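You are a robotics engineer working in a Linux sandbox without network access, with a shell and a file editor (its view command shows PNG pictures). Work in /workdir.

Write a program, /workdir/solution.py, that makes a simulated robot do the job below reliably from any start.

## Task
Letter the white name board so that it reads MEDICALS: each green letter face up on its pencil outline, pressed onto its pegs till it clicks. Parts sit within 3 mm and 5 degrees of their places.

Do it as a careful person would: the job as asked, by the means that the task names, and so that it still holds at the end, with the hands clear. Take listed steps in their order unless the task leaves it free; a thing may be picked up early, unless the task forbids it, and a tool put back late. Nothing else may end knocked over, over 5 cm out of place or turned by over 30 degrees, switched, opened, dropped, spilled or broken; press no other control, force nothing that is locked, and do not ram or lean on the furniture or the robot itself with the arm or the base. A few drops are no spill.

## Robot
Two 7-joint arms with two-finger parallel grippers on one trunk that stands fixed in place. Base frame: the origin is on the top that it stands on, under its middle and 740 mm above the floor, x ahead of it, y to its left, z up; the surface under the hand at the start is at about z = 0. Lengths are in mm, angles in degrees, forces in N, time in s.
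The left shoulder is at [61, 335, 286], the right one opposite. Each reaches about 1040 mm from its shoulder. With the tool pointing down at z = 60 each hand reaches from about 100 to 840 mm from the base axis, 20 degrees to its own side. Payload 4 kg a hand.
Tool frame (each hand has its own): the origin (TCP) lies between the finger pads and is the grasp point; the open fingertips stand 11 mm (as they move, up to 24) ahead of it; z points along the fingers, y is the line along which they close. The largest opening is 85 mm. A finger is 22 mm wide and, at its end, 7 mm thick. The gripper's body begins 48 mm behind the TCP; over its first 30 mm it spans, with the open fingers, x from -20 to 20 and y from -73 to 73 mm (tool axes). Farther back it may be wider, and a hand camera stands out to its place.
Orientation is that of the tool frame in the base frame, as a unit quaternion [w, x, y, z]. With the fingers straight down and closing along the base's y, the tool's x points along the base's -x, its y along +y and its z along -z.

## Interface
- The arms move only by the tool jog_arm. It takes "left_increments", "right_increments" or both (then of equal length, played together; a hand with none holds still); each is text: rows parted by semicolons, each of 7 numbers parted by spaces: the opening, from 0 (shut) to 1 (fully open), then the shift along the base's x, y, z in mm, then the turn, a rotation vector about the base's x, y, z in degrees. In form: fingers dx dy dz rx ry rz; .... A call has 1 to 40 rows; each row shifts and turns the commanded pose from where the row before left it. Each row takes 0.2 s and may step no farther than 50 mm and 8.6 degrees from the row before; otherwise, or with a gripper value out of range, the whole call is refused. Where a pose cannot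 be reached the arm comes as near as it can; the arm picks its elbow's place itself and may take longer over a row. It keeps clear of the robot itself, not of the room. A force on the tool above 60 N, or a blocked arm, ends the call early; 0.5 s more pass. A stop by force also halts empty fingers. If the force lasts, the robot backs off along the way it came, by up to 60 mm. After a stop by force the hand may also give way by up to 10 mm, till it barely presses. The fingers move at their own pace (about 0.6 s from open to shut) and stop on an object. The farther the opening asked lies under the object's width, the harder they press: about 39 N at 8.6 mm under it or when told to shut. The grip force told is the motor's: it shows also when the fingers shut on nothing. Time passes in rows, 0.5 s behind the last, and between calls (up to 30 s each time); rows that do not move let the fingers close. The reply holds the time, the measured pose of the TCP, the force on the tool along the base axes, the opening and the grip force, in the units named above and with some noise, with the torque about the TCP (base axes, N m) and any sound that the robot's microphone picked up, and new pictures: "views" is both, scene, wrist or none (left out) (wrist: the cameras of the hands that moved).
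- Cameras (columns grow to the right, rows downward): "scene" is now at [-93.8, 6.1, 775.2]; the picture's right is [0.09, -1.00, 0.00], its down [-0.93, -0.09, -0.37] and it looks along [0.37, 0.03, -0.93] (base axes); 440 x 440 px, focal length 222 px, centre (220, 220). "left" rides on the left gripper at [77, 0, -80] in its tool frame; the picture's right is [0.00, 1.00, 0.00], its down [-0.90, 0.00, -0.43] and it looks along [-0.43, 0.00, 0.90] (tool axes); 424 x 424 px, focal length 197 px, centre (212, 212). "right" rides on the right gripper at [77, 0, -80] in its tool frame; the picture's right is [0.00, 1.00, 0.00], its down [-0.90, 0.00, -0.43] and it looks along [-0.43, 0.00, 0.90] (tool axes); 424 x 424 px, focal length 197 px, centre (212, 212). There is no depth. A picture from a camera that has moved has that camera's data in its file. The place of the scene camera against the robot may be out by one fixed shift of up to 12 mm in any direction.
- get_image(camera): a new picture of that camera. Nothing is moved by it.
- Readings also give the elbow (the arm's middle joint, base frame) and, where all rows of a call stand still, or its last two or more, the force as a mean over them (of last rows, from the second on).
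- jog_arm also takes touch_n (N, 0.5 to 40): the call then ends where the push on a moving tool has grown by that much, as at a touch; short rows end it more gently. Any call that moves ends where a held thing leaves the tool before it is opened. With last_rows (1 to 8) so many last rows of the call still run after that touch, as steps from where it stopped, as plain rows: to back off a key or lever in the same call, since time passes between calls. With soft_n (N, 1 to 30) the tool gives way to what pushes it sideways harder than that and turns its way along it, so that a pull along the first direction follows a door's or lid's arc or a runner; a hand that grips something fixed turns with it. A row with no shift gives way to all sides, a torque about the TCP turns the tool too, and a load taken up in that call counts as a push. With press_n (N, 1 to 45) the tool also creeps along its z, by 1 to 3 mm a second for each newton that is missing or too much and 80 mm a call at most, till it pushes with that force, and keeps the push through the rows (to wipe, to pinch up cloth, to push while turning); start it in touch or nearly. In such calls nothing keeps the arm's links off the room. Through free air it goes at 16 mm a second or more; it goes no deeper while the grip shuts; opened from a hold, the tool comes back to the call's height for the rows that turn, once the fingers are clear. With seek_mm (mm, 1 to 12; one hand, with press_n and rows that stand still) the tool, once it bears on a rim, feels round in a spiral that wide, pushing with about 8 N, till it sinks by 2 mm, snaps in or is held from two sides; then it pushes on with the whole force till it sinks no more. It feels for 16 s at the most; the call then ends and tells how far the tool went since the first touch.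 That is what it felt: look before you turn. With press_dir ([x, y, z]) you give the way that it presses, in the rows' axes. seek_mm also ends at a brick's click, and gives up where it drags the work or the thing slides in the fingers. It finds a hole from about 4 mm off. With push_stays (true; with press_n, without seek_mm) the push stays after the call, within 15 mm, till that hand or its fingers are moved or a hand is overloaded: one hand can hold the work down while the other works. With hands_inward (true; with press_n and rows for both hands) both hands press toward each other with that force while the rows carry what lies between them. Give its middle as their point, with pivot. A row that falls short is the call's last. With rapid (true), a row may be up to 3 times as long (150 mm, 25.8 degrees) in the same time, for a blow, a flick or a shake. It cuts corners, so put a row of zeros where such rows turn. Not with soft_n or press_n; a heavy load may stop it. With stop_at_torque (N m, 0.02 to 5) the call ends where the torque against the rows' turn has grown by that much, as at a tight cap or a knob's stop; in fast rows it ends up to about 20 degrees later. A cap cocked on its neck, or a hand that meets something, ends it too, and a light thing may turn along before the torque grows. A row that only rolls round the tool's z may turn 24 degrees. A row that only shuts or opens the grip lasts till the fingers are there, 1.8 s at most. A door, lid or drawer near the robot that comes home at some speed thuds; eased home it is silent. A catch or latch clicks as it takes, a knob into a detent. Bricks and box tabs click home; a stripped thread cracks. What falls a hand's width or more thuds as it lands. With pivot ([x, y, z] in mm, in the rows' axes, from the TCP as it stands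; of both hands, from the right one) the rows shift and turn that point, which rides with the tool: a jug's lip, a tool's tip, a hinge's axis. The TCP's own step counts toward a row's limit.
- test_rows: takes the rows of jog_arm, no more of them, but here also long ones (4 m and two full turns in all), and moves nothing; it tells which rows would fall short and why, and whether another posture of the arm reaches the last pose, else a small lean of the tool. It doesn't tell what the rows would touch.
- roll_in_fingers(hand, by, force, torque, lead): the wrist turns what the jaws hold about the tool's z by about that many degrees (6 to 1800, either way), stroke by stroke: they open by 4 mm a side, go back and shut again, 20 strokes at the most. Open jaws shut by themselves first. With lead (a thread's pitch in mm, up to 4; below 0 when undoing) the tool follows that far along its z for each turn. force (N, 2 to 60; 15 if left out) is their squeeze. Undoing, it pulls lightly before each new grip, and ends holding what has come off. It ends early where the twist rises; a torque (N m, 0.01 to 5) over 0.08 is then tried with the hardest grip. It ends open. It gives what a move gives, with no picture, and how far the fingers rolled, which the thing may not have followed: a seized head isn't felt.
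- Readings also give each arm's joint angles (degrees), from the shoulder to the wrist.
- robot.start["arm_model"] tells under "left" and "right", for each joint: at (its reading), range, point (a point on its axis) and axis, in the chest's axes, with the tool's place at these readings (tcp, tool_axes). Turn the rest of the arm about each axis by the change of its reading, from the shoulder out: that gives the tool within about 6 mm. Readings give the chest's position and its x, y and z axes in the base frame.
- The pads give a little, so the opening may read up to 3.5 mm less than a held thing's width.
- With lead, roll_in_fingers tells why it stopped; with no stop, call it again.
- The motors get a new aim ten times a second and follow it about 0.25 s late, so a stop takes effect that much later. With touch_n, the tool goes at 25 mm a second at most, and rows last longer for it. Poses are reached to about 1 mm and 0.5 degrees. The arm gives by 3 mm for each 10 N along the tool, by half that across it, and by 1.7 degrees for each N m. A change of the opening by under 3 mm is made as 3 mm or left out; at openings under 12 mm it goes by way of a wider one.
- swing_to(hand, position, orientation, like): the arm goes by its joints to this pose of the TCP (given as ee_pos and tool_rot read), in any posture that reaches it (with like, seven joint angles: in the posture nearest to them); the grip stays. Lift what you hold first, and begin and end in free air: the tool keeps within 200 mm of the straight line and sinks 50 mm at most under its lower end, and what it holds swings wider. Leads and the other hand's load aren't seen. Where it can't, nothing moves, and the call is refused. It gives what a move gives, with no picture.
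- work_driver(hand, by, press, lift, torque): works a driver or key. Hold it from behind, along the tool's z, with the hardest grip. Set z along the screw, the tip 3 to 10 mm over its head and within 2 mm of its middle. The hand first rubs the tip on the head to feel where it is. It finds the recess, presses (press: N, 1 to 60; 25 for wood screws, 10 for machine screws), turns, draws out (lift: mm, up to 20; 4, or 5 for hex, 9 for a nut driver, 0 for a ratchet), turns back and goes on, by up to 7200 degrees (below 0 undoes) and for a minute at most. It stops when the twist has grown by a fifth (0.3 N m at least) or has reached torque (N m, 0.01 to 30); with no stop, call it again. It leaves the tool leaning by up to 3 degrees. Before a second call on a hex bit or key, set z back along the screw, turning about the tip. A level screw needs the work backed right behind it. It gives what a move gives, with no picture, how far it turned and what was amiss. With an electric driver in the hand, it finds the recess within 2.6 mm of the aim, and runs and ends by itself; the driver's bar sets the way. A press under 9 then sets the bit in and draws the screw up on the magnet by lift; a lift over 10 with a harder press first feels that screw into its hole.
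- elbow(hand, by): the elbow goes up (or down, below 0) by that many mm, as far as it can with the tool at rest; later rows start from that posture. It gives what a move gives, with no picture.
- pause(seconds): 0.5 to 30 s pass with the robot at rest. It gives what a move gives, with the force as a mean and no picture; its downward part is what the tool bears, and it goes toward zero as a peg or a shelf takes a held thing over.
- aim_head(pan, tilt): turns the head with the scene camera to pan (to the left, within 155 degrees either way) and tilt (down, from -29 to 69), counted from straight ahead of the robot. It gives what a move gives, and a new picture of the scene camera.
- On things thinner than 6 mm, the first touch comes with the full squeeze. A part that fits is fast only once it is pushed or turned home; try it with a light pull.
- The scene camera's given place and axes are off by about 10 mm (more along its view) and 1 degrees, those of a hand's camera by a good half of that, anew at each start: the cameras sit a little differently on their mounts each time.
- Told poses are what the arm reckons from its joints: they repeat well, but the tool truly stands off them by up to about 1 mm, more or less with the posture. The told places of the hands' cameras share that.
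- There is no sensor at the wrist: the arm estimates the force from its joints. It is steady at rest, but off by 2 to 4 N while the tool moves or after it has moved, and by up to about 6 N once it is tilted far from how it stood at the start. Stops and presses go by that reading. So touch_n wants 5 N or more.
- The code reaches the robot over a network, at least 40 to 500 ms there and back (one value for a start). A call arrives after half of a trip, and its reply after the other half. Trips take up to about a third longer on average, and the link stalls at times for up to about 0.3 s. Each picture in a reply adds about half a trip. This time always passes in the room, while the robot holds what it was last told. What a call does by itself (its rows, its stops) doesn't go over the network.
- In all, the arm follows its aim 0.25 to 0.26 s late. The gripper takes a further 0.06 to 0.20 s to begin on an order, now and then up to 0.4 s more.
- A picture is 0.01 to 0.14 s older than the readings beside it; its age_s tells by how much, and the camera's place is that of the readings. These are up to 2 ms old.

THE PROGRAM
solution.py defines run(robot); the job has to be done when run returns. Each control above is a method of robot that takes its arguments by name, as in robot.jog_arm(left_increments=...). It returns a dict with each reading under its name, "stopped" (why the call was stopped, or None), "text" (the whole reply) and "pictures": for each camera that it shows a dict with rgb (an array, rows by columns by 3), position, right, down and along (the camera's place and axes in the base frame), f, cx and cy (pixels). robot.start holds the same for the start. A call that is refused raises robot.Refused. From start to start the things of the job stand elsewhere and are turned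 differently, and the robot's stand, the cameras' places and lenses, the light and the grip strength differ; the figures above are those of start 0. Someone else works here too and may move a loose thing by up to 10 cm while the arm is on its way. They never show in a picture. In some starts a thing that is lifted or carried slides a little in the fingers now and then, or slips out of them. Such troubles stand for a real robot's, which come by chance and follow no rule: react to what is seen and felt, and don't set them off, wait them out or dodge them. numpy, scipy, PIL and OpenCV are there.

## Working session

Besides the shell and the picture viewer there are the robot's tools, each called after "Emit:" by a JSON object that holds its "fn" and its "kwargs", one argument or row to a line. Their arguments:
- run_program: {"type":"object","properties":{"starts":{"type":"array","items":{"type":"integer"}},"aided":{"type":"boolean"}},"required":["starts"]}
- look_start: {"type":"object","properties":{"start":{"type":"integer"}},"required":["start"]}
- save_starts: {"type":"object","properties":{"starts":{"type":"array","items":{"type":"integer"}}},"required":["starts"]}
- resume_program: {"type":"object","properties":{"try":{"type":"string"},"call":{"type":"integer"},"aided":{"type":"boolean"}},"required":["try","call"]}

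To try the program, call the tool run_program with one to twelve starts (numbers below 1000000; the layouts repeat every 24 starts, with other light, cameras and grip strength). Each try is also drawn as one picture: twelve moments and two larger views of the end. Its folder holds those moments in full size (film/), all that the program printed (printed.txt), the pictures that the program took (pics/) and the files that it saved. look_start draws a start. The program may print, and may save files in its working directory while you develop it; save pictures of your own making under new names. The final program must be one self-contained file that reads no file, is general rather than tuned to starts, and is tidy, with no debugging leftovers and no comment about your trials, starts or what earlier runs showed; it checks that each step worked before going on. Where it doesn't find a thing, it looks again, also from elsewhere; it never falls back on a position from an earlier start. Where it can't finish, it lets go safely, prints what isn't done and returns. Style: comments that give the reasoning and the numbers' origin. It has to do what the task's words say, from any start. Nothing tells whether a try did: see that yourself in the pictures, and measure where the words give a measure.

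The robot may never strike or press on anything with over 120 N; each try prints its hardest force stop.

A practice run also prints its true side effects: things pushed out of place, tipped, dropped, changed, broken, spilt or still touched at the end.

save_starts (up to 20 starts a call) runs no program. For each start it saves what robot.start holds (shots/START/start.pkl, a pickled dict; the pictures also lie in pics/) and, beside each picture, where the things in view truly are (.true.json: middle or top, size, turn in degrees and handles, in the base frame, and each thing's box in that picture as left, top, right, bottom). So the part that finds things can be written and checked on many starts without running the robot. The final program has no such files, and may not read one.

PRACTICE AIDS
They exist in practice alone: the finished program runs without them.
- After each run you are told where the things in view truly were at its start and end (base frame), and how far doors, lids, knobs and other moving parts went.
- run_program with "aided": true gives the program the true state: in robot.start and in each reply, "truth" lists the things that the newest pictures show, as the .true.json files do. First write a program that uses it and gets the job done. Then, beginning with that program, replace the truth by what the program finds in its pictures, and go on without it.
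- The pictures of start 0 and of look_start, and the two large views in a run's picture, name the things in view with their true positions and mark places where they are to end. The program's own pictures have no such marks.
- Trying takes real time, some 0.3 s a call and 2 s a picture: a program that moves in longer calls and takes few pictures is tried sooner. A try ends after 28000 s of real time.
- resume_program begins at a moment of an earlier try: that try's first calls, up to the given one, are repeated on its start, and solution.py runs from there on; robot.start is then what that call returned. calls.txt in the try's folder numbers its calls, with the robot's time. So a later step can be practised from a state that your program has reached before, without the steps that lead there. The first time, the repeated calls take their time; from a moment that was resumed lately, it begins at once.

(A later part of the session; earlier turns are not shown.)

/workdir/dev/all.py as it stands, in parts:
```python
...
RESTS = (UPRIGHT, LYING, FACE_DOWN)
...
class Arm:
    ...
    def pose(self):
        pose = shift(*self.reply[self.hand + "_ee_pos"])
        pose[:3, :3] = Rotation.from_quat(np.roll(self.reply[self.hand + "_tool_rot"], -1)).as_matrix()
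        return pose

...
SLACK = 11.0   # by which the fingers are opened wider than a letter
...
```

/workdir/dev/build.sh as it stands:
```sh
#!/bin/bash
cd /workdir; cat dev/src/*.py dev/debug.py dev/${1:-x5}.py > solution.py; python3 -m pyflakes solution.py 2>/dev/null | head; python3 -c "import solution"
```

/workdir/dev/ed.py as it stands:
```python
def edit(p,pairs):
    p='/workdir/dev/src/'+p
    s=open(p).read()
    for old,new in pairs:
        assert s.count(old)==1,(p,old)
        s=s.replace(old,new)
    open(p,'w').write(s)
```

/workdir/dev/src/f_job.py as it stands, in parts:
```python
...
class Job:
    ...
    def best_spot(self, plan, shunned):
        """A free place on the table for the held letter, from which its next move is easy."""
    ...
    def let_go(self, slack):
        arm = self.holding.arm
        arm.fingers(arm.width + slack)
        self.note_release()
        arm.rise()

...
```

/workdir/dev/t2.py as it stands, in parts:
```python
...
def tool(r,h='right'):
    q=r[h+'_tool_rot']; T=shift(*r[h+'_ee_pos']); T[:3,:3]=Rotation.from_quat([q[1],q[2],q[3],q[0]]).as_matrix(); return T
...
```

```bash
cd /workdir; head -c 29000 dev/src/f_job.py
```

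```text
# ---------------------------------------------------------------- the job

class Job:
    def __init__(self, robot):
        self.robot, self.link = robot, Link(robot)
        self.room = Room()
        self.arms = [Arm(self.link, hand, self.room) for hand in ("left", "right")]
        self.working = None      # the arm in use; the other one is parked
        self.holding = None      # the plan by which it holds a letter
        self.setbacks = 0        # troubles since it took that letter
        self.board = None
        self.lost = True         # the board has to be searched for
        self.writing = []
        self.loose = {}          # poses of the letters that have been read and are still to place
        self.seated = set()      # letters seen on their pegs
        self.pressed = set()     # letters that have been pressed home
        self.inspected = False   # all places have been looked at since the board was last touched
        self.leads = []          # places that may be worth a look
        self.greenery = []       # green things that were there from the first and aren't letters
        self.released = {}       # where each letter has last left the fingers
        self.trusted = set()     # letters to be gripped where they were seen, even if unread then
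        self.surveys = 0

    @property
    def missing(self):
        return [name for name in WORD if name not in self.seated]

    @property
    def unread(self):
        return [name for name in self.missing if name not in self.loose]

    @property
    def undone(self):
        return [name for name in WORD if name not in self.seated & self.pressed]

    @property
    def seated_poses(self):
        return {name: self.board @ place_of(name) for name in self.seated}

    # ------------------------------------------------------------ looking

    def survey(self):
        """Take the arms out of the way; find the board and all green patches from above."""
        if self.surveys == 0:
            for camera in self.robot.start["pictures"]:
                self.room.note(View(self.robot.start, camera), None)
        self.surveys += 1
        for arm in self.arms:
            arm.park()
        pan, tilt = self.robot.start["head pan, tilt"]
        # Later surveys turn the head as well, in case something lies outside the first picture.
        from_head = [View(self.link.call("aim_head", pan=pan + aside, tilt=tilt), "scene")
                     for aside in ((0,) if self.surveys == 1 else (-30, 30, 0))][::-1]
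        # The parked hands see what their arms hide from the head.
        for arm in self.arms:
            arm.overview = arm.look()
        for view in from_head:
            guess = guess_board(view, (450, 100), 650) if self.lost else None
            if guess is not None:
                self.board, self.lost = guess, False
        if self.lost:
            raise Trouble("the board isn't in sight")
        points = grid(np.arange(0, 1200, 4.0), np.arange(-900, 1100, 4.0), 10)
        self.leads = []
        for view in from_head + [arm.overview for arm in self.arms]:
            self.room.note(view, self.board)
            for patch in patches(green_mask(view, points, self.board), points):
                point = patch.mean(0)
                if off_board(self.board, point) > 0 and all(norm(point - lead) > 40 for lead in self.leads):
                    self.leads.append(point)
        self.leads = [lead for lead in self.leads if self.room.gap("edge", lead) > 0]
        if self.surveys == 1:
            self.greenery = list(self.leads)
        else:
            # From afar, a letter that has fallen on the board can't be told from the seated ones.
            self.leads += list(carry(self.board, [(x, 0, 0) for x in (-150, 0, 150)]))
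        log("leads", np.round(self.leads)[:, :2].tolist())

    def aim(self, arms, point, distance, aside=0):
        """Have one of these arms look at a point from a distance; returns the picture.

        The camera is turned by about aside from where it is with the wrist in mid range.
        """
        options = []
        # Straight down, glare whitens the letters: hence no tilts near the camera's own 25.
        for arm, turned, tilt, farther in itertools.product(
                arms, range(-150, 151, 30), (0, -15, 12, 50, 65), (0, 90)):
            pose = pointing(bearing(point - arm.shoulder) + turned, tilt)
            pose[:3, 3] = point - pose[:3, :3] @ (EYE + (distance + farther) * SIGHT)
            cost = (arm.strain(pose) + abs(turned - aside) / 60 + abs(tilt) / 50 + farther / 30
                    + self.change_cost(arm))
            if np.isfinite(cost) and arm.crowding(pose) < 1:
                options.append((cost, arm, pose))
        if not options:
            raise Trouble("no hand camera gets there")
        _, arm, pose = min(options, key=lambda option: option[0])
        if len(arms) > 1:
            self.engage(arm)
        arm.travel(pose)
        if arm.width < FULL_OPENING - 5:
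            arm.fingers(FULL_OPENING)
        return arm.look()

    def change_cost(self, arm):
        return 0 if arm is self.working else 0.6 if arm.calibrated else 1.0

    def engage(self, arm):
        """Make this arm the working one, with its camera calibrated."""
        for other in self.arms:
            if other is not arm:
                other.park()
        self.working = arm
        if arm.calibrated:
            return
        views, poses = [], []
        # Headings well apart show the camera's offset, places well apart its turn.
        for x, distance, aside in ((0, 320, 0), (-110, 220, 70), (110, 220, -70)):
            views.append(self.aim([arm], carry(self.board, (x, 0, 0)), distance, aside))
            poses.append(self.see_board(views[-1]))
            if poses[-1] is None:
                arm.shun(arm.pose, 2)
                self.lose_board()
        writing = self.writing or [learn_writing(views, poses)]
        mount, board, worst = calibrate(views, poses, self.board_marks())
        log("calibrated", arm.hand, step_between(np.eye(4), mount), step_between(np.eye(4), board), worst)
        if worst > 0.8:
            raise Trouble("the views of the board disagree")
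        arm.mount = arm.overview.mount = mount
        self.board, self.writing = board, writing
        self.room.note(arm.overview, board)
        for view in views:
            self.note(view)

    def lose_board(self):
        """Have the board found anew, first from the head and then from each hand."""
        self.lost = True
        for arm in self.arms:
            arm.mount = None
        raise Trouble("the hand camera doesn't find the board")

    def board_marks(self):
        return [BAND] + self.writing + [PENCIL[name] for name in self.missing]

    def see_board(self, view):
        """The board's pose in this picture, or None. It lies loose, so it is followed all along."""
        pose = fit_board(view, self.board, self.board_marks())
        if pose is None:
            guess = guess_board(view, self.board[:2, 3], 130)
            pose = None if guess is None else fit_board(view, guess, self.board_marks())
        log("board" if pose is not None and norm(step_between(self.board, pose)[:3]) < 5 else "BOARD", None if pose is None else step_between(self.board, pose))
        if pose is not None:
            self.board = level(pose, BOARD_TOP)
        return pose

    def note(self, view):
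        """Take in what a hand camera's picture shows; returns the loose letters read in it."""
        self.room.note(view, self.board)
        letters = read_letters(view, self.board, self.seated_poses, self.loose)
        log("read", {name: (pose[:3, 3].round(1).tolist(), round(lean(pose))) for name, pose in letters.items()})
        for name, pose in letters.items():
            # What was read before at this place, or as this letter elsewhere, was wrong or has moved.
            for other, former in list(self.loose.items()):
                if other not in letters and face_apart(pose, former) < 20:
                    del self.loose[other]
            if name in self.loose:
                self.leads.append(self.loose[name][:3, 3])
            for points in (self.leads, self.greenery):
                points[:] = [point for point in points if norm(point[:2] - pose[:2, 3]) > 40]
            # A letter that has clicked isn't pulled at for a few mm, which a picture may be off by.
            if name in self.pressed and face_apart(pose, self.board @ place_of(name)) < 6:
                self.seated.add(name)
                self.loose.pop(name, None)
            else:
                self.pressed.discard(name)
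                self.loose[name] = pose
        return letters

    def check_seats(self, view, names):
        """Note which of these letters the picture shows on their pegs."""
        board = self.see_board(view)
        for name in names:
            self.seated.discard(name)
            if board is not None and lies_at(view, name, board @ place_of(name)):
                self.seated.add(name)
                self.loose.pop(name, None)

    def verify(self, view, names):
        """Check on letters that ought to be seated; one that isn't seen there is searched for."""
        self.check_seats(view, names)
        self.leads += [carry(self.board @ place_of(name), (0, 0, 0))
                       for name in names if name not in self.seated]

    def look_at(self, arms, point, aside):
        view = self.aim(arms, point, 250, aside)
        if off_board(self.board, point) < 50:
            self.check_seats(view, self.missing)
        self.note(view)
        return view

    def look_around(self, arms, point, aside=0):
        """Look at a place, and more closely at a green patch that may be a fallen letter."""
        view = self.look_at(arms, point, aside)
        spots = [spot for spot in green_spots(view.without({**self.seated_poses, **self.loose}), self.board)
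                 if norm(spot - point) < 120 and all(norm(spot - old) > 45 for old in self.greenery)]
        # A letter that falls from the height of travel may bounce and roll for 150 mm.
        fallen = [(norm(spot - self.released[name]), name, spot)
                  for name in self.unread if name in self.released for spot in spots]
        distance, name, spot = min(fallen, key=lambda option: option[0], default=(np.inf, 0, 0))
        if distance < 150:
            self.size_up(name, spot)

    def size_up(self, name, spot):
        """Look at a fallen letter from three sides. If it stays unread, it stands on edge or leans.

        What is green from all sides, at the level on which it stands, is its footprint.
        """
        steps, unread = np.arange(-70.0, 71), self.unread
        points = grid(spot[0] + steps, spot[1] + steps, BOARD_TOP * (off_board(self.board, spot) < 0))
        foot = True
        for aside in (-110, 0, 110):
            view = self.look_at([self.working], spot, aside)
            if self.unread != unread:
                return
            foot &= green_mask(view.without({**self.seated_poses, **self.loose}, [0]), points, self.board)
        for patch in patches(foot, points):
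            frame, width, length = box_round(patch)
            log("footprint", frame[:3, 3], bearing(frame[:, 0]), width, length)
            # To which side it faces shows once it has been laid flat.
            if width < 32 and 30 < length < 70 and norm(frame[:2, 3] - spot[:2]) < 40:
                self.loose[name] = frame @ LYING
                self.trusted.add(name)

    def search(self):
        """Look at the likeliest place for a letter that hasn't been read yet."""
        if not self.leads:
            return self.survey()
        self.leads.sort(key=lambda lead: off_board(self.board, lead))
        # Each survey's looks come from another side than those of the one before.
        self.look_around(self.arms, self.leads.pop(0), (-120, 0, 60, -60, 120)[self.surveys % 5])

    # ------------------------------------------------------------ planning

    def obstacles(self, name):
        """Points on the edges of the board and of all other known letters."""
        poses = {other: pose for other, pose in self.loose.items() if other != name}
        poses.update(self.seated_poses)
        return np.concatenate([carry(self.board, RIM)]
                              + [carry(pose, FACES[other].points[::2] - (0, 0, below))
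                                 for other, pose in poses.items() for below in (0, THICK)])

    def pick_cost(self, arm, grip, tool, obstacles):
        """The cost of closing the fingers at this tool pose."""
        x, y, z = carry(inv(tool), obstacles).T
        # An open finger, 22 mm wide and up to 12 mm thick, with 3 mm to spare all round.
        beside = np.abs(np.abs(y) - (grip.width + SLACK + 12) / 2) < 9
        blocked = (beside & (np.abs(x) < 14) & (z < tip_ahead(grip.width) + 1)).any()
        return arm.strain(tool) + 20 * blocked

    def seating_plans(self, name, clearance):
        """The ways to hold a letter on its place, with their costs there."""
        grips = [grip for grip in GRIPS[name] if np.isfinite(grip.pressing)
                 and (grip.heading % 180 == 0 or "E" not in self.seated)]
        for arm, grip, tilt, seat in itertools.product(self.arms, grips, PRESS_TILTS, seats_of(name)):
            hold = hold_for(grip, tilt, clearance)
            cost = grip.pressing + abs(tilt) / 10 + arm.strain(self.board @ seat @ hold)
            if np.isfinite(cost):
                yield Plan(cost + self.change_cost(arm), arm, name, grip, hold, seat, UPRIGHT)

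    def direct_plans(self, name, pose):
        """The ways to take a letter from a pose straight to its place."""
        obstacles = self.obstacles(name)
        for plan in self.seating_plans(name, self.clearance(pose)):
            picking = self.pick_cost(plan.arm, plan.grip, pose @ plan.hold, obstacles)
            yield plan._replace(cost=plan.cost + picking)

    def clearance(self, pose):
        """How far the fingertips stay above a letter's back: on the board they clear the pegs."""
        return 3.0 if pose[2, 3] < 8 else np.clip(BOARD_TOP + PEG_HIGH + 1.5 - pose[2, 3], 3, 8.5)

    def relay_plans(self, name, pose):
        """The ways to pick a letter up in order to set it down elsewhere on the table."""
        obstacles, rolls = self.obstacles(name), rolls_needed(pose)
        rest = RESTS[rolls]
        clearance = self.clearance(pose @ inv(rest))
        holds = [(grip, inv(rest) @ hold_for(grip, tilt, clearance), rest,
                  4 + abs(tilt) / 20 + 0.5 * np.isinf(grip.pressing) + 1.5 * (rolls > 0))
                 for grip in grips_at_rest(name, rolls) for tilt in TILTS]
        # Turning it over beats moving it as it lies, but takes room and a bare table.
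        if clearance <= 3:
            holds += [(*turning, 0) for turning in turnings(name, rolls)]
        for arm, (grip, hold, resting, cost) in itertools.product(self.arms, holds):
            cost += self.pick_cost(arm, grip, pose @ hold, obstacles) + self.change_cost(arm)
            yield Plan(cost, arm, name, grip, hold, None, resting)

    def best_plan(self, name):
        pose = self.loose[name]
        # The I's lean doesn't show in its outline; it is known only while it lies on the table.
        direct = not rolls_needed(pose) and (name != "I" or pose[2, 3] < 4)
        plans = list(self.direct_plans(name, pose)) if direct else []
        if not any(plan.cost < 4 for plan in plans):
            plans += self.relay_plans(name, pose)
        return min(plans, key=lambda plan: plan.cost)

    def best_spot(self, plan, shunned):
        """A free place on the table for the held letter, from which its next move is easy."""
        arm, resting = plan.arm, plan.resting
        taken = np.concatenate([self.obstacles(plan.name), np.reshape(self.leads + shunned, (-1, 3))])
        spots = grid(np.arange(150, 800, 25.0), np.arange(-600, 800, 25.0), 0).reshape(-1, 3)
        free = np.minimum(self.room.gap("low", spots),
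                          norm(spots[:, None, :2] - taken[::3, :2], axis=-1).min(1))
        out = norm((spots - arm.shoulder)[:, :2], axis=1)
        # A letter with the open fingers round it takes up 45 mm to each side.
        costs = (ramp(free, 85, 60) + 9 * (free < 50) + 50 * (off_board(self.board, spots) < 40)
                 + ramp(np.abs(out - 520), 80, 200) + norm(spots - arm.pose[:3, 3], axis=1) / 500)
        onward = [(self.change_cost(other), other, hold) for other in self.arms
                  for _, hold, _ in turnings(plan.name, rolls_needed(resting))]
        if resting is UPRIGHT:
            onward = [(then.cost, then.arm, then.hold) for then in self.seating_plans(plan.name, 3.0)]
        onward = sorted(onward, key=lambda option: option[0])[:4]
        options = []
        for k, heading in itertools.product(np.argsort(costs)[:80:2], range(0, 360, 20)):
            pose = shift(*spots[k]) @ turn("z", heading) @ resting
            cost = costs[k] + arm.strain(pose @ plan.hold)
            if np.isfinite(cost):
                then = [extra + other.strain(pose @ hold) for extra, other, hold in onward]
                options.append((cost + min(then + [20]), pose))
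        if not options:
            raise Trouble("there is no spot to set a letter down")
        return min(options, key=lambda option: option[0])[1]

    # ------------------------------------------------------------ handling

    def fetch(self, plan):
        """Pick a letter up. Tells whether it did; if the letter lies elsewhere, it is to plan anew."""
        arm, name = plan.arm, plan.name
        planned = self.loose[name]
        arm.travel(shift(z=72) @ planned @ plan.hold)
        arm.fingers(plan.grip.width + SLACK)
        view = arm.look()
        pose = self.note(view).get(name)
        if pose is None and name in self.loose and not rolls_needed(planned):
            pose = fit_lying(view, name, planned)[1]
        if pose is None and name in self.loose and name in self.trusted:
            pose = planned
        self.trusted.discard(name)
        arm.shun(planned @ plan.hold, 0.7)
        if name in self.seated:
            return False
        if pose is None:
            self.loose.pop(name, None)
            self.leads.append(planned[:3, 3])
            self.look_around([arm], planned[:3, 3])
            # If it is still there, something has only hidden it or run together with it.
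            if name in self.loose and norm(middle_of(self.loose[name]) - middle_of(planned)) < 6:
                self.trusted.add(name)
            return False
        if name in "IS" and pose[:3, 1] @ planned[:3, 1] < 0 and rolls_needed(pose) != 1:
            pose = pose @ turn("z", 180)
        self.loose[name] = pose
        moved = step_between(planned, pose)
        log("hover", name, moved)
        tool = pose @ plan.hold
        if (norm(moved[:3]) > 12 or norm(moved[3:]) > 12
                or self.pick_cost(arm, plan.grip, tool, self.obstacles(name)) > plan.cost + 3):
            return False
        if norm(moved[:3]) > 3 or norm(moved[3:]) > 3:
            arm.reach(shift(z=60) @ tool)
        del self.loose[name]
        self.leads.append(pose[:3, 3])
        arm.reach(tool, pace=5, touch_n=8)
        arm.fingers(0)
        self.holding, self.setbacks = plan, 0
        log("grip", name, arm.width, plan.grip.width)
        # To go on its pegs it has to sit as planned; to be moved about, any firm hold will do.
        if abs(arm.width - plan.grip.width + 0.5) > (plan.grip.width / 2 if plan.seat is None else 3):
            arm.fingers(arm.width + SLACK if arm.width > 10 else plan.grip.width + SLACK)
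            self.holding = None
            raise Trouble(f"the fingers didn't close on the {name}")
        arm.rise()
        self.room.vacate(pose[:3, 3])
        self.check_grip()
        self.leads.pop()
        return True

    def check_grip(self):
        plan = self.holding
        if plan.arm.width < 0.5 * plan.grip.width:
            raise Trouble(f"the {plan.name} slipped out of the fingers")

    def measure_hold(self, view):
        """Find the held letter in a picture, as it may have slid. Tells whether it was found."""
        plan = self.holding
        hold = find_hold(view, plan.name, plan.arm.pose, plan.hold, self.seated_poses)
        if hold is not None:
            self.holding = plan._replace(hold=hold)
        return hold is not None

    def let_go(self, slack):
        arm = self.holding.arm
        arm.fingers(arm.width + slack)
        self.note_release()
        arm.rise()

    def note_release(self):
        """The fingers are empty now, and their letter should be somewhere below them."""
        plan, self.holding = self.holding, None
        self.released[plan.name] = at_height(plan.arm.pose[:2, 3], 10)

    def set_down(self):
        """Put the held letter on a free spot of the table."""
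        arm, name, resting = self.holding.arm, self.holding.name, self.holding.resting
        shunned = []
        for _ in range(4):
            spot = self.best_spot(self.holding, shunned)
            log("spot", spot[:3, 3], bearing(spot[:, 1]) - 90)
            arm.travel(shift(z=72) @ spot @ self.holding.hold)
            self.check_grip()
            tool = spot @ self.holding.hold
            if lean(spot) < 1 and self.measure_hold(arm.look()):
                # A letter that has turned too far to be laid flat is left to tip over by itself.
                if np.isfinite(arm.strain(spot @ self.holding.hold)):
                    tool = spot @ self.holding.hold
                else:
                    self.holding = self.holding._replace(hold=inv(spot) @ tool)
            arm.go(shift(z=50) @ tool)
            if not arm.go(shift(z=8) @ tool, pace=5, touch_n=8):
                arm.go(shift(z=-3) @ tool, pace=1, touch_n=5)
            self.check_grip()
            log("down", step_between(tool, arm.pose))
            if arm.pose[2, 3] < tool[2, 3] + 7:
                self.let_go(SLACK)
                if any(resting is rest for rest in RESTS):
                    self.loose[name] = spot
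                    return None
                self.leads.append(self.released[name])
                return self.look_around([arm], self.released[name])
            shunned += [spot[:3, 3]] * 3
        raise Trouble(f"no spot took the {name}")

    def line_up(self):
        """Bring the held letter just over its pegs; returns the tool's pose with the letter home.

        Letter and board are measured in the same picture, so the arm's own errors drop out.
        """
        arm, name, board = self.holding.arm, self.holding.name, None
        for _ in range(6):
            self.check_grip()
            view = arm.look()
            # Low down, shade and letters may hide the markings; then the sight from above has to do.
            board = next((pose for pose in (self.see_board(view), board) if pose is not None), None)
            if board is None and arm.pose[2, 3] < 200:
                arm.rise(250)
                continue
            if board is None:
                self.lose_board()
            if not self.measure_hold(view):
                raise Trouble(f"the {name} can't be made out in the fingers")
            home = board @ self.holding.seat @ self.holding.hold
            ready = shift(z=PEG_HIGH + 3) @ home
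            miss = step_between(arm.pose, ready)
            log("miss", name, miss)
            if not np.isfinite(arm.strain(home)):
                raise Trouble(f"the {name} can't be brought to its place in this grip")
            if norm(miss[:2]) > 15 or norm(miss[3:]) > 15:
                arm.travel(shift(z=54) @ home)
            if norm(miss[:2]) > 4 or norm(miss[3:]) > 4:
                arm.reach(shift(z=PEG_HIGH + THICK + 5) @ home)
            arm.reach(ready, pace=5, touch_n=8)
            if norm(miss[:3]) < 2.5 and norm(miss[3:]) < 2:
                return home
        raise Trouble(f"the {name} doesn't come to rest over its pegs")

    def seat(self):
        """Lower the held letter onto its pegs, press it home and let go."""
        arm, name, seat = self.holding.arm, self.holding.name, self.holding.seat
        arm.travel(shift(z=54) @ self.board @ seat @ self.holding.hold)
        self.link.clicked = self.inspected = False
        for _ in range(3):
            home = self.line_up()
            arm.go(shift(z=-2) @ home, pace=1, touch_n=6)
            log("touch", name, step_between(home, arm.pose), arm.push)
            # On its pegs it sinks to 1 mm above home by itself; on their tips it stays 7 mm up.
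            if arm.pose[2, 3] > home[2, 3] + 3:
                arm.jog(np.zeros((2, 6)), press_n=10, press_dir=[0, 0, -1], seek_mm=4)
                log("seek", name, step_between(home, arm.pose), arm.push, arm.reply["text"].split("\n")[0])
            self.check_grip()
            if arm.pose[2, 3] < home[2, 3] + 3:
                break
            arm.go(shift(z=6) @ arm.pose)
        else:
            raise Trouble(f"the {name} doesn't go onto its pegs")
        arm.press()
        if self.link.clicked:
            self.pressed.add(name)
        # 3 mm to each side keep a finger clear of the next letter.
        self.let_go(6)
        self.verify(arm.look(), name)

    def press_on_face(self, name):
        """Press a letter that is on its pegs with the fingertips: a weak grip slips before the click."""
        # At this opening the fingertips land on the middles of its outer strokes.
        options = [(arm.strain(tool) + grip.pressing + abs(tilt) / 5 + self.change_cost(arm), arm, tool)
                   for arm, grip, tilt in itertools.product(self.arms, GRIPS[name], PRESS_TILTS)
                   for tool in [self.board @ place_of(name)
                                @ hold_for(grip._replace(width=PRESS_OPENING), tilt, THICK)]]
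        cost, arm, tool = min(options, key=lambda option: option[0])
        if not np.isfinite(cost):
            raise Trouble(f"no hand gets to the {name}")
        hold = inv(self.board) @ tool
        self.engage(arm)
        arm.travel(shift(z=45) @ tool)
        arm.fingers(PRESS_OPENING)
        tool = self.see_board(arm.look())
        if tool is None:
            self.lose_board()
        tool = tool @ hold
        self.link.clicked = self.inspected = False
        arm.reach(shift(z=8) @ tool, pace=5, touch_n=8)
        arm.go(shift(z=-3) @ tool, pace=1, touch_n=6)
        log("face touch", name, step_between(tool, arm.pose), arm.push)
        hardest = arm.press()
        arm.rise()
        arm.fingers(FULL_OPENING)
        # A letter that takes more than any push fit needs, and is silent, was home already.
        if self.link.clicked or hardest > 35:
            self.pressed.add(name)
        self.verify(arm.look(), name)

    def recover(self):
        """After a trouble with a letter in the hand: set it down, or look where it has fallen."""
        plan = self.holding
        arm = plan.arm
        arm.fingers(0)
        if arm.width > 0.5 * plan.grip.width:
            self.setbacks += 1
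            if self.setbacks < 3:
                return self.set_down()
            # No spot will do, so the letter is laid on whatever is below it.
            arm.go(shift(z=-arm.pose[2, 3]) @ arm.pose, pace=5, touch_n=6)
            self.let_go(SLACK)
        else:
            self.note_release()
        self.leads.append(self.released[plan.name])
        self.look_around([arm], self.released[plan.name])

    def inspect(self):
        """Look once more at all letters, half of the word at a time."""
        for half in (WORD[:4], WORD[4:]):
            middle = np.mean([carry(self.board @ place_of(name), (0, 0, THICK)) for name in half], 0)
            self.verify(self.aim(self.arms, middle, 230), half)
        self.inspected = True

    def step(self):
        """Do the next thing that needs doing."""
        if self.holding:
            return self.recover()
        if self.lost:
            return self.survey()
        if self.link.popped:
            # Some letter has come unclicked; that is 1 mm, which no picture shows.
            self.link.popped = False
            self.pressed.clear()
        for name in sorted(self.seated - self.pressed):
            return self.press_on_face(name)
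        if not self.missing:
            return self.inspect()
        plans = [plan for plan in map(self.best_plan, self.loose) if np.isfinite(plan.cost)]
        # The E waits for the M, which is best gripped where the E will be.
        # A letter that has fallen on the board is in the way of the others, and goes first.
        cost, plan = min([(plan.cost + 10 * (plan.name == "E" and "M" in self.missing)
                           - 8 * (off_board(self.board, self.loose[plan.name][:3, 3]) < 0), plan)
                          for plan in plans], key=lambda option: option[0], default=(0,
```

```bash
cd /workdir; tail -c +29001 dev/src/f_job.py; cat dev/debug.py dev/x5.py; cat dev/ed.py
```

```text
 None))
        if plan is None or (self.unread and self.leads and cost > 4):
            return self.search()
        if not plan.arm.calibrated:
            return self.engage(plan.arm)
        log("PLAN", plan.name, plan.arm.hand, round(plan.cost, 2), plan.grip, plan.seat is not None, "tilt", round(90 - lean(plan.hold @ turn("y", 90))))
        self.engage(plan.arm)
        if not self.fetch(plan):
            return None
        if plan.seat is None:
            return self.set_down()
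        plan.arm.shun(self.board @ plan.seat @ plan.hold, 0.7)
        return self.seat()

    def finish(self):
        """Leave nothing in the fingers, and take the hands away."""
        for action in [self.recover] * 3 + [arm.park for arm in self.arms]:
            try:
                if self.holding or action != self.recover:
                    action()
            except (Trouble, ValueError, self.robot.Refused) as trouble:
                print("At the end:", trouble)


def run(robot):
    job = Job(robot)
    # Without troubles the job takes about 20 steps and one survey.
    for _ in range(150):
        if (job.inspected and not job.undone and not job.link.popped) or job.surveys > 8:
            break
        try:
            job.step()
        except (Trouble, ValueError, robot.Refused) as trouble:
            if isinstance(trouble, ValueError): log("EXC", traceback.format_exc())
            print("Trouble:", trouble)
    job.finish()
    print(f"Not done: {' '.join(job.undone)}" if job.undone else f"The board reads {WORD}.")


# ================= development only =================
import pickle, traceback
np.set_printoptions(precision=2, suppress=True, linewidth=200)
class Rec:
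    def __init__(s, robot):
        s._r = robot; s.start = robot.start; s.Refused = robot.Refused; s.calls = [('start', {}, robot.start)]; s.t = 0; s.truth = {}
    def __getattr__(s, name):
        def call(**kw):
            try:
                r = getattr(s._r, name)(**kw)
            except s._r.Refused as e:
                print('   REFUSED', name, e, kw.get('position')); s.calls.append((name, kw, str(e))); raise
            s.calls.append((name, kw, r)); s.t = r.get('t', s.t)
            odd = {k: v for k, v in r.items() if not k.startswith(("left", "right", 'chest', 'head', 'pictures', 'text', 'taken', 'truth', 'stopped in', 'stopped (', 'stops so')) and k != 't' and v}
            if 'changed by as much' in (odd.get('stopped') or ''): odd['stopped'] = 'touch'
            if odd and odd != {'stopped': 'touch'}: print('   #%d' % (len(s.calls) - 1), name, odd)
            if name == 'swing_to':
                q = np.array(r[kw['hand'] + '_joint angles'])
                if np.abs(q - kw['like']).max() > 10: print('   POSTURE', q, np.array(kw['like']))
            for t in r.get('truth') or []: s.truth[t['name']] = t
            return r
        return call
REC = None
LOG = None
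def print(*a):
    import builtins
    builtins.print(*a, file=LOG, flush=True)
    if str(a[0]).startswith(('Not done', 'The board', 'At the end')): builtins.print(*a, '| troubles', len(TR), sorted(set(TR))[:5])
    if str(a[0]).startswith('Trouble'): TR.append(str(a[1])[-28:])
    if str(a[0]).startswith('Traceback'): builtins.print(a[0][-300:])
TR = []
def log(*a):
    if REC is not None: print('[%d t%.0f]' % (len(REC.calls) - 1, REC.t), *[np.array(x) if isinstance(x, tuple) and x and isinstance(x[0], (float, np.floating)) and not hasattr(x, '_fields') else x for x in a])
def recorded(main):
    def run(robot):
        global REC, LOG
        LOG = open('log.txt', 'w')
        REC = Rec(robot)
        try:
            main(REC)
        except Exception:
            print(traceback.format_exc())
        finally:
            pickle.dump(REC.calls, open('calls.pkl', 'wb'))
    return run
run = recorded(run)
def edit(p,pairs):
    p='/workdir/dev/src/'+p
    s=open(p).read()
    for old,new in pairs:
        assert s.count(old)==1,(p,old)
        s=s.replace(old,new)
    open(p,'w').write(s)
```

```bash
cd /workdir; python3 - <<'E'
exec(open('/workdir/dev/ed.py').read())
edit('f_job.py',[("""        shunned = []
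        for _ in range(4):
            spot = self.best_spot(self.holding, shunned)
""","""        shunned, landings = [], [0.0]
        for _ in range(4):
            spot = self.best_spot(self.holding, shunned)
"""),
("""            if arm.pose[2, 3] < tool[2, 3] + 7:
                self.let_go(SLACK)
                if any(resting is rest for rest in RESTS):
""","""            early = max(arm.pose[2, 3] - tool[2, 3], 0)
            # An early touch is a thing in the way, unless it repeats: then the letter hangs lower.
            if any(abs(early - former) < 7 for former in landings):
                self.let_go(SLACK)
                if early < 7 and any(resting is rest for rest in RESTS):
"""),
("""            shunned += [spot[:3, 3]] * 3
""","""            shunned += [spot[:3, 3]] * 3
            landings.append(early)
""")])
E
dev/build.sh; cat dev/x5.py; cat dev/pb.sh; ls runs | tail -5
```

```text
run = recorded(run)
#!/bin/bash
dev/pr.sh $1 ${2:-170} | grep -v "holes\|\] miss\|\] hand\|\] lies\|\] section\|\] touch\|\] hover\|\] grip\|POSTURE\|\] via\|DROPPED" | sed 's/np.float64//g; s/\(\.[0-9][0-9]\)[0-9]*/\1/g'
022_start72
022_start73
022_start74
022_start76
022_start77
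```

Emit:
{"fn": "run_program", "kwargs": {
  "starts": [99,103,109,127,133,147,101,106]
}}

```text
start 99: the program ran to its end; ended at 491 s after 235 calls; force stops 0; side effects: none; picture: runs/023_start99/film.png
truly, at the start (base frame, mm): name board middle [274.0, -15.0, 13.0], turned -84.0 degrees; letter m middle [415.0, 202.0, 8.0], turned -174.0 degrees; letter e middle [465.0, -206.0, 8.0], turned -166.0 degrees; letter d middle [510.0, -101.0, 8.0], turned 77.0 degrees; letter i middle [574.0, -185.0, 7.0], turned 26.0 degrees; letter c middle [436.0, -327.0, 8.0], turned 115.0 degrees; letter a middle [462.0, 25.0, 8.0], turned -127.0 degrees; letter l middle [261.0, 310.0, 8.0], turned -6.0 degrees; letter s middle [439.0, 281.0, 8.0], turned 22.0 degrees; insulating tape middle [660.0, -190.0, 10.0], turned 90.0 degrees; cross screwdriver middle [348.0, -405.0, 15.0], turned -180.0 degrees; steel parts dish middle [640.0, -20.0, 21.0], turned 90.0 degrees; spring clamp middle [670.0, 181.0, 12.0], turned -110.0 degrees; name slat middle [468.0, -540.0, 6.0], turned -90.0 degrees; hours slat middle [406.0, -550.0, 6.0], turned -90.0 degrees; duct tape middle [640.0, 380.0, 24.0], turned 90.0 degrees
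truly, at the end (base frame, mm): name board middle [274.0, -16.0, 13.0], turned -84.0 degrees; letter m middle [237.0, 150.0, 26.0], turned -84.0 degrees; letter e middle [243.0, 92.0, 26.0], turned -84.0 degrees; letter d middle [248.0, 39.0, 26.0], turned -84.0 degrees; letter i middle [253.0, -2.0, 26.0], turned -84.0 degrees; letter c middle [257.0, -42.0, 26.0], turned -84.0 degrees; letter a middle [262.0, -95.0, 26.0], turned -85.0 degrees; letter l middle [268.0, -147.0, 26.0], turned -84.0 degrees; letter s middle [272.0, -193.0, 26.0], turned -84.0 degrees
The board reads MEDICALS. | troubles 0 []

start 103: the program ran to its end; ended at 2951 s after 1138 calls; force stops 0; side effects: none; picture: runs/023_start103/film.png
truly, at the start (base frame, mm): name board middle [215.0, -39.0, 13.0], turned -91.0 degrees; letter m middle [403.0, 122.0, 8.0], turned 8.0 degrees; letter e middle [377.0, -175.0, 8.0], turned -155.0 degrees; letter d middle [463.0, -71.0, 8.0], turned -27.0 degrees; letter i middle [322.0, -334.0, 7.0], turned -74.0 degrees; letter c middle [439.0, -257.0, 8.0], turned 172.0 degrees; letter a middle [378.0, -85.0, 8.0], turned -118.0 degrees; letter l middle [346.0, 270.0, 8.0], turned 46.0 degrees; letter s middle [352.0, 3.0, 8.0], turned -26.0 degrees; cross screwdriver middle [298.0, -455.0, 15.0], turned -180.0 degrees; steel parts dish middle [590.0, -70.0, 21.0], turned 90.0 degrees; name slat middle [418.0, -590.0, 6.0], turned -90.0 degrees; hours slat middle [356.0, -600.0, 6.0], turned -90.0 degrees; leaflet middle [582.0, -680.0, 133.0], turned -90.0 degrees; spring clamp middle [620.0, 131.0, 12.0], turned -110.0 degrees; door sign board middle [243.0, -640.0, 12.0], turned -90.0 degrees
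truly, at the end (base frame, mm): name board middle [216.0, -39.0, 13.0], turned -91.0 degrees; letter m middle [199.0, 130.0, 26.0], turned -91.0 degrees; letter e middle [198.0, 72.0, 26.0], turned -91.0 degrees; letter d middle [310.0, -34.0, 22.0], turned 46.0 degrees; letter i middle [196.0, -22.0, 26.0], turned -91.0 degrees; letter c middle [195.0, -62.0, 26.0], turned -91.0 degrees; letter a middle [194.0, -116.0, 26.0], turned -92.0 degrees; letter l middle [193.0, -168.0, 26.0], turned -91.0 degrees; letter s middle [192.0, -214.0, 26.0], turned -91.0 degrees
Not done: D | troubles 64 ['S slipped out of the fingers', "didn't get where it was sent", 'e right hand lost its letter', 'he left hand lost its letter', "ingers didn't close on the S"]

start 109: the program ran to its end; ended at 516 s after 228 calls; force stops 0; side effects: none; picture: runs/023_start109/film.png
truly, at the start (base frame, mm): name board middle [166.0, 24.0, 13.0], turned 98.0 degrees; letter m middle [283.0, 404.0, 8.0], turned 158.0 degrees; letter e middle [269.0, -289.0, 8.0], turned 128.0 degrees; letter d middle [472.0, 183.0, 8.0], turned 50.0 degrees; letter i middle [400.0, -164.0, 7.0], turned -87.0 degrees; letter c middle [421.0, -245.0, 8.0], turned 90.0 degrees; letter a middle [350.0, 125.0, 8.0], turned -162.0 degrees; letter l middle [390.0, 229.0, 8.0], turned 163.0 degrees; letter s middle [171.0, 316.0, 8.0], turned 22.0 degrees; insulating tape middle [610.0, -140.0, 10.0], turned 90.0 degrees; cross screwdriver middle [298.0, -355.0, 15.0], turned -180.0 degrees; spring clamp middle [620.0, 231.0, 12.0], turned -110.0 degrees; steel parts dish middle [590.0, 30.0, 21.0], turned 90.0 degrees; name slat middle [418.0, -490.0, 6.0], turned -90.0 degrees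; duct tape middle [590.0, 430.0, 24.0], turned 90.0 degrees; hours slat middle [356.0, -500.0, 6.0], turned -90.0 degrees
truly, at the end (base frame, mm): name board middle [166.0, 24.0, 13.0], turned 98.0 degrees; letter m middle [211.0, -140.0, 26.0], turned 98.0 degrees; letter e middle [202.0, -83.0, 26.0], turned 98.0 degrees; letter d middle [195.0, -30.0, 26.0], turned 98.0 degrees; letter i middle [188.0, 11.0, 26.0], turned -82.0 degrees; letter c middle [183.0, 50.0, 26.0], turned 98.0 degrees; letter a middle [175.0, 103.0, 26.0], turned 98.0 degrees; letter l middle [167.0, 154.0, 26.0], turned 98.0 degrees; letter s middle [160.0, 200.0, 26.0], turned 98.0 degrees
The board reads MEDICALS. | troubles 1 ["ingers didn't close on the C"]

start 127: the program ran to its end; ended at 542 s after 273 calls; force stops 0; side effects: none; picture: runs/023_start127/film.png
truly, at the start (base frame, mm): name board middle [216.0, -39.0, 13.0], turned -91.0 degrees; letter m middle [403.0, 122.0, 8.0], turned 8.0 degrees; letter e middle [377.0, -175.0, 8.0], turned -155.0 degrees; letter d middle [463.0, -71.0, 8.0], turned -27.0 degrees; letter i middle [322.0, -334.0, 7.0], turned -74.0 degrees; letter c middle [439.0, -257.0, 8.0], turned 172.0 degrees; letter a middle [378.0, -85.0, 8.0], turned -118.0 degrees; letter l middle [346.0, 270.0, 8.0], turned 46.0 degrees; letter s middle [352.0, 3.0, 8.0], turned -26.0 degrees; name slat middle [418.0, -590.0, 6.0], turned -90.0 degrees; leaflet middle [582.0, -680.0, 133.0], turned -90.0 degrees; cross screwdriver middle [298.0, -455.0, 15.0], turned -180.0 degrees; hours slat middle [356.0, -600.0, 6.0], turned -90.0 degrees; spring clamp middle [620.0, 131.0, 12.0], turned -110.0 degrees; steel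 parts dish middle [590.0, -70.0, 21.0], turned 90.0 degrees; door sign board middle [243.0, -640.0, 12.0], turned -90.0 degrees
truly, at the end (base frame, mm): name board middle [216.0, -39.0, 13.0], turned -92.0 degrees; letter m middle [202.0, 130.0, 26.0], turned -92.0 degrees; letter e middle [200.0, 72.0, 26.0], turned -92.0 degrees; letter d middle [198.0, 19.0, 26.0], turned -91.0 degrees; letter i middle [197.0, -22.0, 26.0], turned -92.0 degrees; letter c middle [196.0, -62.0, 26.0], turned -92.0 degrees; letter a middle [194.0, -115.0, 26.0], turned -92.0 degrees; letter l middle [193.0, -167.0, 26.0], turned -93.0 degrees; letter s middle [191.0, -214.0, 26.0], turned -92.0 degrees
The board reads MEDICALS. | troubles 3 ['D slipped out of the fingers', 'M slipped out of the fingers', "didn't get where it was sent"]

start 133: the program ran to its end; ended at 488 s after 225 calls; force stops 0; side effects: none; picture: runs/023_start133/film.png
truly, at the start (base frame, mm): name board middle [166.0, 24.0, 13.0], turned 98.0 degrees; letter m middle [284.0, 404.0, 8.0], turned 158.0 degrees; letter e middle [269.0, -289.0, 8.0], turned 128.0 degrees; letter d middle [472.0, 182.0, 8.0], turned 50.0 degrees; letter i middle [400.0, -165.0, 7.0], turned -87.0 degrees; letter c middle [421.0, -245.0, 8.0], turned 90.0 degrees; letter a middle [350.0, 125.0, 8.0], turned -162.0 degrees; letter l middle [390.0, 229.0, 8.0], turned 163.0 degrees; letter s middle [171.0, 316.0, 8.0], turned 22.0 degrees; spring clamp middle [620.0, 231.0, 12.0], turned -110.0 degrees; duct tape middle [590.0, 430.0, 24.0], turned 90.0 degrees; insulating tape middle [610.0, -140.0, 10.0], turned 90.0 degrees; steel parts dish middle [590.0, 30.0, 21.0], turned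 90.0 degrees; cross screwdriver middle [298.0, -355.0, 15.0], turned -180.0 degrees; name slat middle [418.0, -490.0, 6.0], turned -90.0 degrees
truly, at the end (base frame, mm): name board middle [166.0, 25.0, 13.0], turned 98.0 degrees; letter m middle [210.0, -140.0, 26.0], turned 98.0 degrees; letter e middle [202.0, -82.0, 26.0], turned 99.0 degrees; letter d middle [194.0, -30.0, 26.0], turned 98.0 degrees; letter i middle [188.0, 11.0, 26.0], turned -82.0 degrees; letter c middle [182.0, 51.0, 26.0], turned 98.0 degrees; letter a middle [175.0, 104.0, 26.0], turned 98.0 degrees; letter l middle [167.0, 155.0, 26.0], turned 98.0 degrees; letter s middle [161.0, 201.0, 26.0], turned 98.0 degrees
The board reads MEDICALS. | troubles 1 ['A slipped out of the fingers']

start 147: the program ran to its end; ended at 592 s after 244 calls; force stops 0; side effects: none; picture: runs/023_start147/film.png
truly, at the start (base frame, mm): name board middle [274.0, -15.0, 13.0], turned -84.0 degrees; letter m middle [415.0, 202.0, 8.0], turned -174.0 degrees; letter e middle [465.0, -206.0, 8.0], turned -166.0 degrees; letter d middle [510.0, -101.0, 8.0], turned 77.0 degrees; letter i middle [574.0, -185.0, 7.0], turned 26.0 degrees; letter c middle [436.0, -327.0, 8.0], turned 115.0 degrees; letter a middle [462.0, 25.0, 8.0], turned -127.0 degrees; letter l middle [261.0, 310.0, 8.0], turned -6.0 degrees; letter s middle [439.0, 281.0, 8.0], turned 22.0 degrees; cross screwdriver middle [348.0, -405.0, 15.0], turned -180.0 degrees; spring clamp middle [670.0, 181.0, 12.0], turned -110.0 degrees; insulating tape middle [660.0, -190.0, 10.0], turned 90.0 degrees; steel parts dish middle [640.0, -20.0, 21.0], turned 90.0 degrees; duct tape middle [640.0, 380.0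, 24.0], turned 90.0 degrees; name slat middle [468.0, -540.0, 6.0], turned -90.0 degrees; hours slat middle [406.0, -550.0, 6.0], turned -90.0 degrees
truly, at the end (base frame, mm): name board middle [275.0, -14.0, 13.0], turned -84.0 degrees; letter m middle [238.0, 152.0, 26.0], turned -84.0 degrees; letter e middle [244.0, 94.0, 26.0], turned -84.0 degrees; letter d middle [250.0, 41.0, 26.0], turned -84.0 degrees; letter i middle [254.0, 0.0, 26.0], turned -84.0 degrees; letter c middle [258.0, -40.0, 26.0], turned -84.0 degrees; letter a middle [264.0, -93.0, 26.0], turned -85.0 degrees; letter l middle [269.0, -145.0, 26.0], turned -84.0 degrees; letter s middle [274.0, -191.0, 26.0], turned -84.0 degrees
The board reads MEDICALS. | troubles 1 ["ingers didn't close on the L"]

start 101: the program ran to its end; ended at 591 s after 253 calls; force stops 0; side effects: none; picture: runs/023_start101/film.png
truly, at the start (base frame, mm): name board middle [213.0, 52.0, 13.0], turned -93.0 degrees; letter m middle [348.0, -143.0, 8.0], turned -176.0 degrees; letter e middle [553.0, -84.0, 8.0], turned 20.0 degrees; letter d middle [354.0, 378.0, 8.0], turned 0.0 degrees; letter i middle [409.0, 11.0, 7.0], turned -9.0 degrees; letter c middle [485.0, -231.0, 8.0], turned -5.0 degrees; letter a middle [370.0, 111.0, 8.0], turned -154.0 degrees; letter l middle [511.0, 272.0, 8.0], turned 82.0 degrees; letter s middle [372.0, 509.0, 8.0], turned -179.0 degrees; duct tape middle [640.0, 480.0, 24.0], turned 90.0 degrees; spring clamp middle [670.0, 281.0, 12.0], turned -110.0 degrees; cross screwdriver middle [348.0, -305.0, 15.0], turned -180.0 degrees; insulating tape middle [660.0, -90.0, 10.0], turned 90.0 degrees; steel parts dish middle [640.0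, 80.0, 21.0], turned 90.0 degrees
truly, at the end (base frame, mm): name board middle [213.0, 52.0, 13.0], turned -93.0 degrees; letter m middle [201.0, 221.0, 26.0], turned -93.0 degrees; letter e middle [198.0, 164.0, 26.0], turned -92.0 degrees; letter d middle [196.0, 111.0, 26.0], turned -92.0 degrees; letter i middle [194.0, 69.0, 26.0], turned -93.0 degrees; letter c middle [192.0, 29.0, 26.0], turned -93.0 degrees; letter a middle [189.0, -24.0, 26.0], turned -93.0 degrees; letter l middle [187.0, -76.0, 26.0], turned -92.0 degrees; letter s middle [185.0, -122.0, 26.0], turned 87.0 degrees
The board reads MEDICALS. | troubles 1 ["ingers didn't close on the D"]

start 106: the program ran to its end; ended at 597 s after 275 calls; force stops 0; side effects: none; picture: runs/023_start106/film.png
truly, at the start (base frame, mm): name board middle [555.0, 581.0, 13.0], turned -153.0 degrees; letter m middle [597.0, 265.0, 8.0], turned -66.0 degrees; letter e middle [521.0, 184.0, 8.0], turned -127.0 degrees; letter d middle [977.0, 608.0, 8.0], turned 52.0 degrees; letter i middle [722.0, 159.0, 7.0], turned 126.0 degrees; letter c middle [689.0, 415.0, 8.0], turned -145.0 degrees; letter a middle [758.0, 469.0, 8.0], turned 8.0 degrees; letter l middle [874.0, 559.0, 8.0], turned 111.0 degrees; letter s middle [781.0, 328.0, 8.0], turned -52.0 degrees; leaflet middle [425.0, -185.0, 133.0], turned -135.0 degrees; name slat middle [373.0, -6.0, 6.0], turned -135.0 degrees; hours slat middle [322.0, 31.0, 6.0], turned -135.0 degrees; cross screwdriver middle [384.0, 175.0, 15.0], turned 135.0 degrees; door sign board middle [214.0, 83.0, 12.0], turned -135.0 degrees; end bar middle [243.0, -137.0, 8.0], turned -45.0 degrees; shutter middle [202.0, -89.0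, 11.0], turned -135.0 degrees
truly, at the end (base frame, mm): name board middle [558.0, 581.0, 13.0], turned -153.0 degrees; letter m middle [700.0, 676.0, 26.0], turned -153.0 degrees; letter e middle [648.0, 649.0, 26.0], turned -153.0 degrees; letter d middle [601.0, 625.0, 26.0], turned -153.0 degrees; letter i middle [564.0, 606.0, 26.0], turned -153.0 degrees; letter c middle [528.0, 588.0, 26.0], turned -153.0 degrees; letter a middle [481.0, 564.0, 26.0], turned -153.0 degrees; letter l middle [435.0, 540.0, 26.0], turned -153.0 degrees; letter s middle [394.0, 519.0, 26.0], turned 27.0 degrees; leaflet middle [425.0, -185.0, 133.0], turned -135.0 degrees
The board reads MEDICALS. | troubles 1 ['ht to its place in this grip']
```

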